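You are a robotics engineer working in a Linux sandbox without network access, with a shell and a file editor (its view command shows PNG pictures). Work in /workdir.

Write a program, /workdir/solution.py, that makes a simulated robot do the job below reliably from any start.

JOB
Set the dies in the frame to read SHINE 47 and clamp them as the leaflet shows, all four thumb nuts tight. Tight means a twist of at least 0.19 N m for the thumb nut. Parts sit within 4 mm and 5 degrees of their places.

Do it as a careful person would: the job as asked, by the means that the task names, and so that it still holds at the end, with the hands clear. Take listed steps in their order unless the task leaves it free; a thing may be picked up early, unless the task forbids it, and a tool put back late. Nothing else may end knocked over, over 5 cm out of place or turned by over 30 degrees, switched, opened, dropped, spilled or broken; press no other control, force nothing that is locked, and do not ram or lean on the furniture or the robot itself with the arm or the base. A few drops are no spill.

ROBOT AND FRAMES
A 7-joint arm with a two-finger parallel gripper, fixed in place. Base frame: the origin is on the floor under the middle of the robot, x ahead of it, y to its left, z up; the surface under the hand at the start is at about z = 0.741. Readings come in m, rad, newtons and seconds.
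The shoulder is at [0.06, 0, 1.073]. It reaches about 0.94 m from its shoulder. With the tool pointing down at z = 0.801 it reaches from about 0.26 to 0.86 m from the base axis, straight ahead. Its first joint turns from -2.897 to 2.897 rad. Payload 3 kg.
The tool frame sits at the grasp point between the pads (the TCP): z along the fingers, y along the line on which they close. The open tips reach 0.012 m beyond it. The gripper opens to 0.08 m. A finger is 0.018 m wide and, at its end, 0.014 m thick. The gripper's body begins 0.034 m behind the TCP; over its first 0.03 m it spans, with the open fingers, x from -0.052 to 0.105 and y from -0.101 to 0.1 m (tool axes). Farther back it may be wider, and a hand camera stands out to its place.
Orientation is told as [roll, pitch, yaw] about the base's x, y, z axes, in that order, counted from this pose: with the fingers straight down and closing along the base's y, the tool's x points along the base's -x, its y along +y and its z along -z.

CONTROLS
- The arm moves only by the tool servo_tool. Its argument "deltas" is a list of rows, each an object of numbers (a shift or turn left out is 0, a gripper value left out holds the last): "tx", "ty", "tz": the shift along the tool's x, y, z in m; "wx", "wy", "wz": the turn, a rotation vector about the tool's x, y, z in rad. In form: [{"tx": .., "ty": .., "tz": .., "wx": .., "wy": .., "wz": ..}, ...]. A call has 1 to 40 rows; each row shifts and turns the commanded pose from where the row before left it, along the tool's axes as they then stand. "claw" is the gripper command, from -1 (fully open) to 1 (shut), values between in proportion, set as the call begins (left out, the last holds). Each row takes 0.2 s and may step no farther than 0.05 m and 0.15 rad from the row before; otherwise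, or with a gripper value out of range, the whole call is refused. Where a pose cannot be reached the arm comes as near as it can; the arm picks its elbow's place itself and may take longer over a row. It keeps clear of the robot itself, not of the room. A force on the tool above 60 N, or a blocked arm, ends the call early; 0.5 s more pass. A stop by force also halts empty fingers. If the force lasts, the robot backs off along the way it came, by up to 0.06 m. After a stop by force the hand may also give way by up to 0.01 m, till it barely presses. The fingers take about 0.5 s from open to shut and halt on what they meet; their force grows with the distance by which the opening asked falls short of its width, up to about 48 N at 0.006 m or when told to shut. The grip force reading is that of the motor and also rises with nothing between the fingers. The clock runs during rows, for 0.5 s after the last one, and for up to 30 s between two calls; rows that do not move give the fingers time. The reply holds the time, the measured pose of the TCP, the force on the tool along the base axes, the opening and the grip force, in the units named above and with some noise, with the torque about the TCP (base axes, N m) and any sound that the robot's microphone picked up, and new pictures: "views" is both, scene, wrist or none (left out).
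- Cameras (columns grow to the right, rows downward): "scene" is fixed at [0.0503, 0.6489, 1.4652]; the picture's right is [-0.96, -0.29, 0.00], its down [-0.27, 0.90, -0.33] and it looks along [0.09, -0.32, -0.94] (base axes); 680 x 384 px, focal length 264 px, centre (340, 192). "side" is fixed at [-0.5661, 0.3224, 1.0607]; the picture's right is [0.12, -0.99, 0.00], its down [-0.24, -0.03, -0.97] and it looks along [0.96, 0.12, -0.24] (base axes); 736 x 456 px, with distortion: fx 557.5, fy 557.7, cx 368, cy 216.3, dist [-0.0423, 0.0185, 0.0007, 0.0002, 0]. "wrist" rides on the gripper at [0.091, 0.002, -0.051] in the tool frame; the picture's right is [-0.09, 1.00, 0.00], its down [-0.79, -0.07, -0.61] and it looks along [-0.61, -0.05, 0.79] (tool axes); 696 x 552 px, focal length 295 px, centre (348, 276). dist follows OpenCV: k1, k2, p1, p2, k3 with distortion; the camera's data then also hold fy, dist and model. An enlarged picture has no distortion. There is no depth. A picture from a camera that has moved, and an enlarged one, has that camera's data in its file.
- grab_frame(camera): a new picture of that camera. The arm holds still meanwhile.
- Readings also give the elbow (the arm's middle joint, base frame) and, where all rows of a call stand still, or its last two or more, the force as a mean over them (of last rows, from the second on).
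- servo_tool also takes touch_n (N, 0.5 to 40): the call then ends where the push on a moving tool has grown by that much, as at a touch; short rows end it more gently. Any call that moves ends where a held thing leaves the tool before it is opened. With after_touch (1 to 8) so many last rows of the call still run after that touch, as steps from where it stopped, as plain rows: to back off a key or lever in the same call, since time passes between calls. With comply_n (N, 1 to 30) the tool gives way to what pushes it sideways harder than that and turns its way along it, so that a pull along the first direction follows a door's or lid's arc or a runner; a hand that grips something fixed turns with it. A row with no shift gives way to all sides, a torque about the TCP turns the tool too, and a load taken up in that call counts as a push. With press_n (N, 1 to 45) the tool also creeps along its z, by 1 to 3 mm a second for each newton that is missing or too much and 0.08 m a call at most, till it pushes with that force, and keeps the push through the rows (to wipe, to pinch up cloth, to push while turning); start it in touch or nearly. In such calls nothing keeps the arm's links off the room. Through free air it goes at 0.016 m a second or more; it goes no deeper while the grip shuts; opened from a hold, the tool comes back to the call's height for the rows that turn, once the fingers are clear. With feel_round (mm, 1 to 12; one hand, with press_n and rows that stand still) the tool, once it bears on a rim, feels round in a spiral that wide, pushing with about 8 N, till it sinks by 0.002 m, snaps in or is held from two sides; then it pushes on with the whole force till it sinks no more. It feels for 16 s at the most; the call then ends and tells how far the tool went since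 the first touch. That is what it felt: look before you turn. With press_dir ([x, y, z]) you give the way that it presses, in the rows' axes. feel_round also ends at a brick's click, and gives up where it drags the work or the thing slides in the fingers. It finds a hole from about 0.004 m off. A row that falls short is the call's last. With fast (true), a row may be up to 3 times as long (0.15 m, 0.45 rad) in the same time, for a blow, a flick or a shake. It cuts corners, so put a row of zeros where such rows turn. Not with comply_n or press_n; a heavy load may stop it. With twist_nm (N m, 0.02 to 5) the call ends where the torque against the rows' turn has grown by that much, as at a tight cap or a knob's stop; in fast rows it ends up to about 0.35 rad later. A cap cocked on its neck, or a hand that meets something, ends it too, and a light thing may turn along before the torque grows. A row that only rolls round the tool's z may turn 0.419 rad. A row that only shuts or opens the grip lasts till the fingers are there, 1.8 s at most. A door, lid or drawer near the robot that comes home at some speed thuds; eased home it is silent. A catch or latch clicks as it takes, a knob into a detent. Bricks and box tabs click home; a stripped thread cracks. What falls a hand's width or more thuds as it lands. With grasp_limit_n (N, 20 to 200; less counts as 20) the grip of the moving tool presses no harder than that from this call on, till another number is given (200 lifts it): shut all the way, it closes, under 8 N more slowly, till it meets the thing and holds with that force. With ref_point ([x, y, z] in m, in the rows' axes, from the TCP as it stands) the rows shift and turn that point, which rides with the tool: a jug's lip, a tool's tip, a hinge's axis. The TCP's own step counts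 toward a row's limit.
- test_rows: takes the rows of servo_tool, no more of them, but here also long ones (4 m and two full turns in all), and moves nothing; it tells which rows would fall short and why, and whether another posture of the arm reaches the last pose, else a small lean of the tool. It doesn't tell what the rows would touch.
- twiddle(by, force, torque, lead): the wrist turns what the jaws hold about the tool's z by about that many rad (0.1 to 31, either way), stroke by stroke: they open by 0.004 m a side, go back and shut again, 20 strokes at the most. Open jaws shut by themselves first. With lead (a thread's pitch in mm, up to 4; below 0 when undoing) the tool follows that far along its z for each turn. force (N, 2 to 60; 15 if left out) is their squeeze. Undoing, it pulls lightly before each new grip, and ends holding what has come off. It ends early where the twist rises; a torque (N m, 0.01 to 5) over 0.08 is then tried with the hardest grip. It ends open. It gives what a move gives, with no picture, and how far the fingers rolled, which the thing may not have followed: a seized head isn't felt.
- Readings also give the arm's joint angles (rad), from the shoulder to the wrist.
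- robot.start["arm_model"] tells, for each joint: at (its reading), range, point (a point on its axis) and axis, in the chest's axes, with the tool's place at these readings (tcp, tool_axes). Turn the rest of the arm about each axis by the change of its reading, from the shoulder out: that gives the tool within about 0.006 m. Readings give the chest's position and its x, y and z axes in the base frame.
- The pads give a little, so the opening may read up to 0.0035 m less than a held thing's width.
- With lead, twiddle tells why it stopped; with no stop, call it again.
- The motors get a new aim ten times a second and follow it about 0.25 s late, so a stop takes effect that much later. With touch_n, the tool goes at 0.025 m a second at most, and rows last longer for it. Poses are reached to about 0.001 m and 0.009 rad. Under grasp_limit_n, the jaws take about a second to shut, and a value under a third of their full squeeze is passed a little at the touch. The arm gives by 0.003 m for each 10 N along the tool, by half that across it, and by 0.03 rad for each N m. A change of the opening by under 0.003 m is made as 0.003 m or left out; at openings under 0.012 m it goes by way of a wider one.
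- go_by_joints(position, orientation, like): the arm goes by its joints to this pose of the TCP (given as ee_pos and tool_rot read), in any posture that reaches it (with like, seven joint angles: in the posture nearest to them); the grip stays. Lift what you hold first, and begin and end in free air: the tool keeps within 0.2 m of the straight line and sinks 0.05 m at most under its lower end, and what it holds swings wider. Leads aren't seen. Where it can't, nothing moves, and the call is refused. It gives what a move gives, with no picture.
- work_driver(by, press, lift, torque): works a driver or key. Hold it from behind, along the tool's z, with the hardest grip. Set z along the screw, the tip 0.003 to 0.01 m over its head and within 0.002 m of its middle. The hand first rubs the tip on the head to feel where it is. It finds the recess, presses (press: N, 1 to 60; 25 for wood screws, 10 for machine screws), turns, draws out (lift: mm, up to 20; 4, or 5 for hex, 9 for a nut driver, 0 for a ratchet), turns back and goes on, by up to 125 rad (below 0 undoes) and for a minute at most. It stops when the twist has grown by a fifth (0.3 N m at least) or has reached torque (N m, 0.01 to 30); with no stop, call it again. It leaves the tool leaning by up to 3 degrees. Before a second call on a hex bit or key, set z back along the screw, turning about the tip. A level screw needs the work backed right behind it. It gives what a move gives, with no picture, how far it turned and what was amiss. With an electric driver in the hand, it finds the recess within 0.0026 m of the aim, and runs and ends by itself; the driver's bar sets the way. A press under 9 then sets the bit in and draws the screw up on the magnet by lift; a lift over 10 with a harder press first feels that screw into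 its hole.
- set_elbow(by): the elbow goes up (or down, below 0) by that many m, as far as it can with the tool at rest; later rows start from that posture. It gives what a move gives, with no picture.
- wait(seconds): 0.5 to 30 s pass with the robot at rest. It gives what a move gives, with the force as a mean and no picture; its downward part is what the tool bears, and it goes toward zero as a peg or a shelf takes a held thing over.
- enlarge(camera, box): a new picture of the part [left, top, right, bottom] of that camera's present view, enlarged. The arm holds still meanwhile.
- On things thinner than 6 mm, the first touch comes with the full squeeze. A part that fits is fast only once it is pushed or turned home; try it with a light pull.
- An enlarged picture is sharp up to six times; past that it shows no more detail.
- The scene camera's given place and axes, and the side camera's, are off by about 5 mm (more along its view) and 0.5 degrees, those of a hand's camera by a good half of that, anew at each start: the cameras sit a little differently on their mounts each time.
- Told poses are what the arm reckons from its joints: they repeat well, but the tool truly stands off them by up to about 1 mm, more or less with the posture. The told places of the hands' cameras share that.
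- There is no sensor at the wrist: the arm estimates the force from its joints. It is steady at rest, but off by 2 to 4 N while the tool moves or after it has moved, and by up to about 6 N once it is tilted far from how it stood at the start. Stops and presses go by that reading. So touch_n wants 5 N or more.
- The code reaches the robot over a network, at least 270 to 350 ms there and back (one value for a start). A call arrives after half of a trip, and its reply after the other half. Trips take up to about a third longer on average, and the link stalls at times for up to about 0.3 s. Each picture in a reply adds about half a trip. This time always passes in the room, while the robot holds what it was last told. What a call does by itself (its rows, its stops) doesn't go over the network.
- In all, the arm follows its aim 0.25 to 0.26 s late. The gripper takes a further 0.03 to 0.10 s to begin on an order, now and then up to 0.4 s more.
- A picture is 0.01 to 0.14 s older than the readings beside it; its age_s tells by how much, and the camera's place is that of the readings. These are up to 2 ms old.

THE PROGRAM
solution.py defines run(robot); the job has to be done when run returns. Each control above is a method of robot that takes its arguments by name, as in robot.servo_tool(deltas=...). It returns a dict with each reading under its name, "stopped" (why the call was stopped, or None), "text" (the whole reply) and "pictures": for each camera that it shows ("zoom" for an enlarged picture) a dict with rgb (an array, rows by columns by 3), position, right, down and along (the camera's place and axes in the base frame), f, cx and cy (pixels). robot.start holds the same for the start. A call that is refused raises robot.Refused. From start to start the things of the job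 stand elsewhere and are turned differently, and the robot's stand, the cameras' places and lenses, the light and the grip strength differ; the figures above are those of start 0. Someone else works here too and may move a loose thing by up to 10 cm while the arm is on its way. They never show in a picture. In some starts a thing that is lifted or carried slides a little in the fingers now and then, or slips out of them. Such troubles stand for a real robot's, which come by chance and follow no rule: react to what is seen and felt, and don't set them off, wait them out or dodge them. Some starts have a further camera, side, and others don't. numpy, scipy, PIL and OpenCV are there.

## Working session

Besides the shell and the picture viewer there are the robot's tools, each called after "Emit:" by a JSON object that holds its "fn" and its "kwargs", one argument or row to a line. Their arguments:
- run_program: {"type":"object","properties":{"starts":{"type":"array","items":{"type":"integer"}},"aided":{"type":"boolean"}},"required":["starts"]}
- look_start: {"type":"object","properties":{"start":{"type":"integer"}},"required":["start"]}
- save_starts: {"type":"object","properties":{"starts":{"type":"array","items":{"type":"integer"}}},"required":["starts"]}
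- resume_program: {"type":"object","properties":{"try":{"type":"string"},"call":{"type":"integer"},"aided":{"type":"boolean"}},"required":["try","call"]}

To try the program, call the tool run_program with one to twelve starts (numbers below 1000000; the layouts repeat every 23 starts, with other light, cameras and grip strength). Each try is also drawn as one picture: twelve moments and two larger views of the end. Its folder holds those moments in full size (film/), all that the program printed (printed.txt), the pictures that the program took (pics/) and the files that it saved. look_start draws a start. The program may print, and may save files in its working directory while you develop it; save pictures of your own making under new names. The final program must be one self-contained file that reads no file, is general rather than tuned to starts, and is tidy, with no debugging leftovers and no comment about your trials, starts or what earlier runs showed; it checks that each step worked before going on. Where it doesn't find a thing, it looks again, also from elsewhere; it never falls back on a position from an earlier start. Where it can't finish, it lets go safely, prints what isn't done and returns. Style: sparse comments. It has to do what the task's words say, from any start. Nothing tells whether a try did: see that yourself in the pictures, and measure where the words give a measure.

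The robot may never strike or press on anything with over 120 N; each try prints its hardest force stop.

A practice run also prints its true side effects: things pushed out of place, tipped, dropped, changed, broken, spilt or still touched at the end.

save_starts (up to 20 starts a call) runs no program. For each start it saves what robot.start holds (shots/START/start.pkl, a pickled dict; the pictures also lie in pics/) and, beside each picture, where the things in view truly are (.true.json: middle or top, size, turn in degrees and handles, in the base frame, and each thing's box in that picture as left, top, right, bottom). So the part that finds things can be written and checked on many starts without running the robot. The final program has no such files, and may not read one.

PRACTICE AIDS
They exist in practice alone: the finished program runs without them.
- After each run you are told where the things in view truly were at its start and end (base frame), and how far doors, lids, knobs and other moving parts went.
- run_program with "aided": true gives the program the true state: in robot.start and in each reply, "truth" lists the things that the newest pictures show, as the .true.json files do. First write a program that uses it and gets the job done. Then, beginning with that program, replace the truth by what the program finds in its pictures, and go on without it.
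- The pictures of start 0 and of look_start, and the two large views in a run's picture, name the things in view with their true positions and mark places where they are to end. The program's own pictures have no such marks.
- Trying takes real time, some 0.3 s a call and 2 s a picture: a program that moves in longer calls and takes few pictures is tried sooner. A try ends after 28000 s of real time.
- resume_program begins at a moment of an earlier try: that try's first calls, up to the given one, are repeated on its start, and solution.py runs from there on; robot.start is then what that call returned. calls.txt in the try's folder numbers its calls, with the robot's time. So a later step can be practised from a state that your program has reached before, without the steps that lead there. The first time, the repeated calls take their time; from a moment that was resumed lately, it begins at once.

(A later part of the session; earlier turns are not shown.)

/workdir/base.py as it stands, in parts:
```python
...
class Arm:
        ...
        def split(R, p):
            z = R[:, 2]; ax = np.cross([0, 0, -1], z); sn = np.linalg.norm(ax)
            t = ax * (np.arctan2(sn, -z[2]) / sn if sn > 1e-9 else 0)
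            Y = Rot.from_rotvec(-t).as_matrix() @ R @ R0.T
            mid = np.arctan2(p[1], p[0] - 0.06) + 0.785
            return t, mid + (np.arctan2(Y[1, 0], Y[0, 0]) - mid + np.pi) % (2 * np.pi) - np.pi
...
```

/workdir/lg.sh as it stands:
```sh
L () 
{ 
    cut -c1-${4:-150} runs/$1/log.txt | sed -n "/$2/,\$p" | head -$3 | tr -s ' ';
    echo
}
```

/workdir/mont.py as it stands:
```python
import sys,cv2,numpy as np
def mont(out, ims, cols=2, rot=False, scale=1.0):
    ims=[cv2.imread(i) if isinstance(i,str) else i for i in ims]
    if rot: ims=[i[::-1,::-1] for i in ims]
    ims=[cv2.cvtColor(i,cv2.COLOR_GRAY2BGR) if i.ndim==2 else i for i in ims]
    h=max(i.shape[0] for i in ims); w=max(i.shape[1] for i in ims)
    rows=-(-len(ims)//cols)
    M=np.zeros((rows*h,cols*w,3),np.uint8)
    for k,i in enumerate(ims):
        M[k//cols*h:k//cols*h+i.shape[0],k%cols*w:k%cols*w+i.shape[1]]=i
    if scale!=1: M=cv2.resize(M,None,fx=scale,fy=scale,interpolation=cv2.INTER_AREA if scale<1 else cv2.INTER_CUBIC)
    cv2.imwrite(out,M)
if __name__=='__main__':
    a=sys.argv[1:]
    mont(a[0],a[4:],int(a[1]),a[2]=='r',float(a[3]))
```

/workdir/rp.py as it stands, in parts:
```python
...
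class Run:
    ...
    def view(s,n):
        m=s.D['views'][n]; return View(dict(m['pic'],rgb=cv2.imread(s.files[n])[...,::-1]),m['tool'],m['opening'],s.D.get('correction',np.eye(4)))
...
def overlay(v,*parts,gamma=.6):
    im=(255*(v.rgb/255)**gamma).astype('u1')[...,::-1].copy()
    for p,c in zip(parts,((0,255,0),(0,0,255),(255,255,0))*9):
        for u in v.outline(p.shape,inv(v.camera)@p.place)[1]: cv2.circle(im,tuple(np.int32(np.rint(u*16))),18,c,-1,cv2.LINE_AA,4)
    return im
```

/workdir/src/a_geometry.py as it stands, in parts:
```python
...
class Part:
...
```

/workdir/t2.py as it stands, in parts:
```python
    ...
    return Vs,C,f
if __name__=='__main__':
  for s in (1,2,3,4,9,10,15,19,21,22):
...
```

View /workdir/v/a.png

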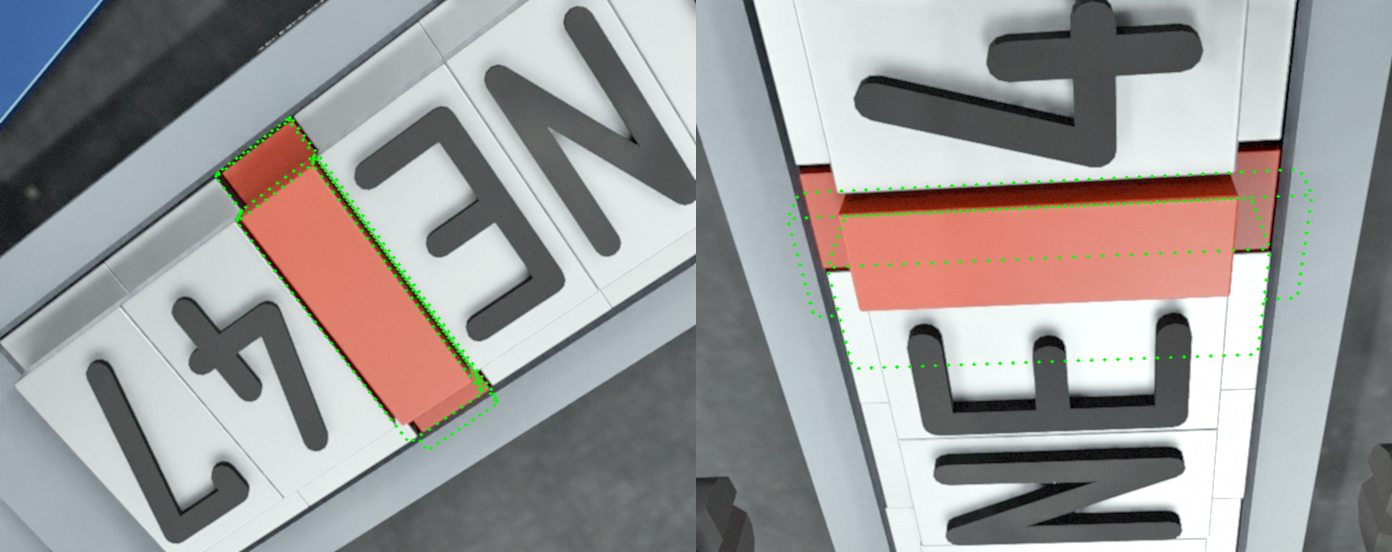

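```bash
cd /workdir && . ./lg.sh; L 017_start1 '^.230 426s.  measure spacer' 36 130 | grep -v "scan +"; L 017_start9 'Done: laying the back' 62 150 | grep -v "scan +"
```

```text
[230 426s] measure spacer [47.9 -1.5 13.7] yaw 179.6 tilt 5.6 d [-0.4 1.1 6. ] q 0.93 | 0.79>0.93 [1.2 0.4 5.9][ 2.5 5.1 -0.3]
[233 429s] measure spacer [47.1 -0.6 11.5] yaw -179.9 tilt 3.0 d [0.3 0.2 3.8] q 0.91 | 0.49>0.91 [-0.1 0.2 3.8][-0.2 -3. 0. 
[233 429s] grasp spacer cost 0.3 final True r 0.657 [ 0. 0. 22.3] yaw 0.0 tilt 0.0
[235 436s] measure spacer [49.4 0.2 13.3] yaw -177.4 tilt 6.3 d [-2.1 -0.8 1.9] q 0.52 | 0.31>0.52 [-1.7 -1.9 2.4][ 3.5 -5.3 
[238 442s] seized spacer w 57.3/57.9
[240 444s] hold spacer moved 6.0 | 0.22>0.30 [-0. 0.4 -6. ][-0. -0. -0.] TAKEN | 0.30>0.33 [-1.2 -0.3 1.5][-0. -2.2 -0. ]
[242 447s] servo_tool {'touch_n': 8} -> stopped in row 5: the force on the tool changed by as much a [0.4676, 0.5184, 0.7952] [2.6
[242 447s] ease False [ 1.7 -0.8 -16. ] [2.6, -1.2, -1.6]
[244 449s] hold spacer moved 0.0 | 0.34>0.35 [-0. -0.2 -0. ][-0. -0. -0.] | 0.34>0.39 [-0.4 -0.1 0.6][-0. -1.4 -0. ]
[247 454s] servo_tool {'touch_n': 8} -> stopped in row 4: the force on the tool changed by as much a [0.467, 0.5175, 0.7945] [3.8,
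[247 454s] ease False [ 1.1 0.1 -15.3] [3.8, -2.9, -1.0]
[249 456s] hold spacer moved 2.1 | 0.31>0.32 [ 0. 0.3 -0.3][-0. 0. -0.] | 0.31>0.38 [-1.1 -0.1 1.1][-0. -1.9 0. ] TAKEN
[249 456s] >> spacer: the spacer has slid too far in the fingers; trying again
[251 463s] ease False [-2.2 0.9 -2.6] [1.8, 3.3, 3.6]
[253 467s] set down [48.2 92.4 2.5] yaw 89.6 tilt 0.3
[256 470s] measure spacer [48.6 99.4 0.1] yaw 88.5 tilt 0.0 d [ 0.1 0. -0.1] q 0.85 | 0.85>0.86 [-0.1 0. 0.3][ 0.2 -0.1 0.
[256 470s] grasp spacer cost 0.0 final True r 0.738 [ 0. 0. 22.3] yaw 0.0 tilt 0.0
[258 474s] measure spacer [48.8 99.6 0.2] yaw 88.4 tilt 0.0 d [ 0.2 -0.2 0. ] q 0.90 | 0.90>0.94 [0. 0. 0.1][-0.1 -0.4 -0. ]
[261 481s] seized spacer w 57.0/57.9
[263 485s] hold spacer moved 0.0 | 0.87>0.91 [ 0. 0.3 -1.6][-0. 0. 0.] | 0.87>0.93 [ 0.1 0.3 -1.7][-0. -1.2 0. ]
[265 489s] ease True [ 0.5 -0.4 -1.6] [2.7, -0.8, 2.0]
[269 495s] measure spacer [47.6 0.3 7.4] yaw -179.9 tilt 0.0 d [ 0.3 0.1 -2.1] q 0.97 | 0.97>0.97 [ 0.1 0. -0. ][-0. -0.4 -
[269 495s] >> Done: checking the row
[272 501s] measure bar [-194.4 -177.3 0.3] yaw 9.2 tilt 0.0 d [-0.2 -0.2 0. ] q 1.00
[272 501s] grasp bar cost 0.3 final True r 0.376 [ 0. 0. 15.3] yaw 180.0 tilt 0.0
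[274 508s] measure bar [-189.6 -177.6 -0.4] yaw 9.8 tilt 0.0 d [ 4.7 -1.1 -0.7] q 0.07
[274 508s] >> bar: the bar is not where it was expected; trying again
[281 522s] measure bar [-138.4 -191.7 0.1] yaw 9.0 tilt 0.0 d [-0.3 -0.1 -0.1] q 0.99
[281 522s] grasp bar cost 0.4 final True r 0.392 [ 0. 0. 15.3] yaw 180.0 tilt 0.0
[283 529s] measure bar [-138. -191.6 0.2] yaw 9.0 tilt 0.0 d [0.4 0. 0.1] q 0.99
[287 537s] seized bar w 17.9/18.7
[289 541s] hold bar moved 0.0 | 0.84>0.84 [ 0. -0.2 0.1][-0. 0. 0.] | 0.84>0.91 [-0.1 -0.2 0.9][-0. -0.4 -0. ]
[292 545s] hold bar moved 0.0 | 0.86>0.86 [ 0. 0.3 -0.2][-0. 0. 0.] | 0.86>0.87 [0. 0.3 0.5][-0. -0.4 0. ]
[295 550s] measure bar [ 0.2 40.7 15.3] yaw -0.1 tilt 0.0 d [ 0.2 0.5 -0.1] q 0.89 | 0.89>0.91 [1.6 0.2 4.2][ 1.3 -1.4 0.1]

[238 458s] >> Done: laying the back bar
[241 463s] measure bar [ 12.3 -76.4 0.3] yaw -176.5 tilt 0.0 d [-0.1 -0.3 0.1] q 0.72 | 0.72>1.00 [ 0.9 -0.5 -0.1][-6. 0.7 -0.1]
[250 499s] measure bar [ 12.5 -75.8 2.9] yaw -176.8 tilt 4.9 d [-0.3 -0.6 2.6] q 0.75 | 0.50>0.75 [-0.2 0. 2.9][-4.8 1. -0.2] TAKEN
[250 499s] grasp bar cost 20.6 final False r 0.536 [146.4 0. 16.5] yaw 0.0 tilt 7.4
[252 508s] measure bar [ 12.4 -76.5 0.3] yaw -176.7 tilt 0.0 d [ 0.1 0.9 -2.6] q 0.50 | 0.50>0.51 [-3.1 0.2 4.3][-0.1 2. -0.1]
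[256 515s] >> bar: the grip missed the bar; trying again
[261 523s] measure bar [ 11.4 -75.4 0. ] yaw -176.8 tilt 5.8 d [ 1. -1.1 -0.2] q 0.75 | 0.50>0.75 [ 1. -0.4 0. ][-5.8 0.8 -0.1] TAKEN
[270 569s] measure bar [ 11.4 -75.5 0.9] yaw -176.8 tilt 6.8 d [-0. -0. 0.9] q 0.75 | 0.51>0.75 [0.7 0.2 0.7][-6.8 1. -0.1] TAKEN
[276 609s] ease True [ 0. -0.4 0.9] [0.4, 0.2, -0.1]
[280 614s] measure bar [ 12. -75.9 2.8] yaw -176.8 tilt 6.5 d [-0.6 0.2 1.9] q 0.73 | 0.50>0.73 [-0.1 0.5 2.8][-6.5 0.9 -0.1] TAKEN
[280 614s] grasp bar cost 18.2 final False r 0.536 [148. 0. 15.5] yaw 0.0 tilt 0.0
[282 622s] measure bar [ 11.8 -76.9 3.6] yaw -176.7 tilt 2.0 d [0.2 0.8 0.9] q 0.54 | 0.46>0.54 [0.2 0.4 3.5][ 2. 0.1 -0.1] TAKEN
[285 629s] >> bar: the grip missed the bar; trying again
[290 637s] measure bar [ 47.3 -74. 0.4] yaw -176.6 tilt 0.0 d [-0. 0.2 0.2] q 0.67 | 0.67>0.99 [ 0.7 -0. -0.4][-4.4 0.6 -0.1]
[290 637s] grasp bar cost 13.2 final False r 0.540 [-148. 0. 15.5] yaw 0.0 tilt 0.0
[292 644s] measure bar [ 47.3 -74.1 -0.4] yaw -176.7 tilt 0.0 d [ 0. 0.1 -0.8] q 0.93 | 0.93>0.98 [-0.9 -0.1 1. ][-0.7 0. -0. ]
[296 652s] seized bar w 19.7/19.7
[297 658s] ease True [ 0.3 1. -0.2] [1.6, 0.0, 0.1]
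[299 662s] set down [ 20.6 -104.9 0.1] yaw -176.7 tilt 0.3
[302 666s] measure bar [ 20.9 -104.9 0.3] yaw -176.7 tilt 0.0 d [-0.3 -0. 0.2] q 0.72
[302 666s] grasp bar cost 0.1 final True r 0.508 [ 0. 0. 15.5] yaw 0.0 tilt 0.0
[304 672s] measure bar [ 21.1 -105.1 0.2] yaw -176.7 tilt 0.0 d [-0.2 0.2 -0.1] q 1.00
[308 680s] seized bar w 18.9/19.7
[309 682s] servo_tool {} -> stopped in row 5: the held thing left the tool; the commande [0.4654, 0.3746, 0.8004] [0.3, 0.1, -0.2] w 0.0 
[309 682s] >> bar: the bar slipped out; trying again
[316 694s] measure bar [ 18.6 -98.1 0.3] yaw -176.4 tilt 0.0 d [-0.1 -0.2 0.2] q 0.66
[316 694s] grasp bar cost 0.1 final True r 0.515 [ 0. 0. 15.5] yaw 0.0 tilt 0.0
[318 700s] measure bar [ 19. -98.4 0.2] yaw -176.4 tilt 0.0 d [-0.4 0.3 -0.2] q 0.99
[322 709s] seized bar w 18.9/19.7
[324 711s] hold bar moved 2.3 | 0.88>0.88 [0. 0.5 0.3][ 0. -0. 0.] | 0.88>0.96 [ 0. 0.5 -0. ][0. 0.8 0. ] TAKEN
[327 715s] hold bar moved 0.0 | 0.95>0.94 [-0. -0.5 1.3][0. 0. 0.] | 0.95>0.94 [-0. -0.5 1.5][ 0. -0.2 0. ]
[330 720s] measure bar [ 0. -42.6 16.4] yaw -179.7 tilt 0.0 d [-0. 0.3 0.2] q 0.93 | 0.93>0.94 [-3.3 0.1 2.8][ 1.3 0.3 -0. ]
[330 720s] >> Done: laying the front bar
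[335 736s] measure nut [-160.9 149.5 0. ] yaw 47.5 tilt 0.0 d [ 0.1 0.3 -0.2] q 0.94
[335 736s] grasp nut cost 0.2 final True r 0.780 [ 0. 0. 18.9] yaw -180.0 tilt 0.0
[337 746s] measure nut [-160.9 149.9 -0. ] yaw -102.4 tilt 0.0 d [-0.3 -0.1 -0.1] q 0.80
[340 752s] seized nut w 24.6/25.7
[341 755s] servo_tool {} -> stopped in row 5: the held thing left the tool; the commande [0.4913, 0.62, 0.7985] [0.2, -0.5, 0.1] w 0.0 
[341 755s] >> nut: the nut slipped out; trying again
[348 772s] measure nut [-184.5 150.1 0. ] yaw 47.5 tilt 0.0 d [ 1.3 1.7 -0. ] q 0.90
[348 772s] grasp nut cost 0.1 final True r 0.786 [ 0. 0. 18.9] yaw 180.0 tilt 0.0
[350 781s] measure nut [-185.1 151.4 -0.1] yaw -87.3 tilt 0.0 d [-1.3 -0.6 -0.1] q 0.51
[353 787s] seized nut w 24.0/25.7
[355 791s] hold nut moved 6.8 | 0.38>0.70 [-0. -0.3 -6.8][ 0. -0. -0.] TAKEN | 0.70>0.60 [-0.2 -0.2 -0.7][ 0. -2.9 0. ]
[360 850s] twiddle {'by': 14, 'force': 15, 'torque': 0.21, 'lead': 1.2} -> [0.4406, 0.5544, 0.7831] [-0.4, 0.4, 0.0] w 0.0381 13.998 
[361 853s] ease True [-0.6 -0.6 -0.4] [0.2, -0.2, -1.0]
[362 905s] twiddle {'by': 14, 'force': 15, 'torque': 0.21, 'lead': 1.2} -> [0.4401, 0.5538, 0.7812] [1.1, -0.1, -0.2] w 0.0383 13.998 
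[364 956s] twiddle {'by': 14, 'force': 15, 'torque': 0.21, 'lead': 1.2} -> the twist at the wrist rose to the torque asked for [0.4398, 0.5542, 0.7805
[366 958s] measure nut [-143.1 43.2 25.3] yaw -30.3 tilt 0.0 d [-0.6 0.4 -0.8] q 0.56 | 0.56>0.59 [-1.7 4.2 -4.8][ 4.3 -4.6 -0.2]
[366 958s] >> Done: fitting the back left nut
[369 964s] measure nut [ 76.9 140.8 0.1] yaw 47.0 tilt 0.0 d [ 0. -0.1 0. ] q 0.80
[369 964s] grasp nut cost 0.0 final True r 0.757 [ 0. 0. 18.9] yaw -180.0 tilt 0.0
```

```bash
cd /workdir && cat > show.py <<'EOF'
from rp import *
import sys
def show(name,ns,width=400,cols=4):
    r=Run(name); ims=[]
    for n in ns:
        ims.append(cv2.resize(overlay(r.view(n),*[Part(r.shapes[k],b) for t,k,m,a,b,q in r.fits if m==n]),(width,width*552//696),interpolation=cv2.INTER_AREA))
        cv2.putText(ims[-1],str(n),(3,16),0,.6,(0,255,255),2)
    ims+=[0*ims[0]]*(-len(ims)%min(cols,len(ims)))
    cv2.imwrite('/workdir/v/a.png',np.vstack([np.hstack(ims[i:i+cols]) for i in range(0,len(ims),cols)]))
if __name__=='__main__': show(sys.argv[1],[int(x) for x in sys.argv[2].split(',')],*map(int,sys.argv[3:]))
EOF
python3 show.py 017_start9 348,350,355,366,250,252,280,290
```

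```text
(no output)
```

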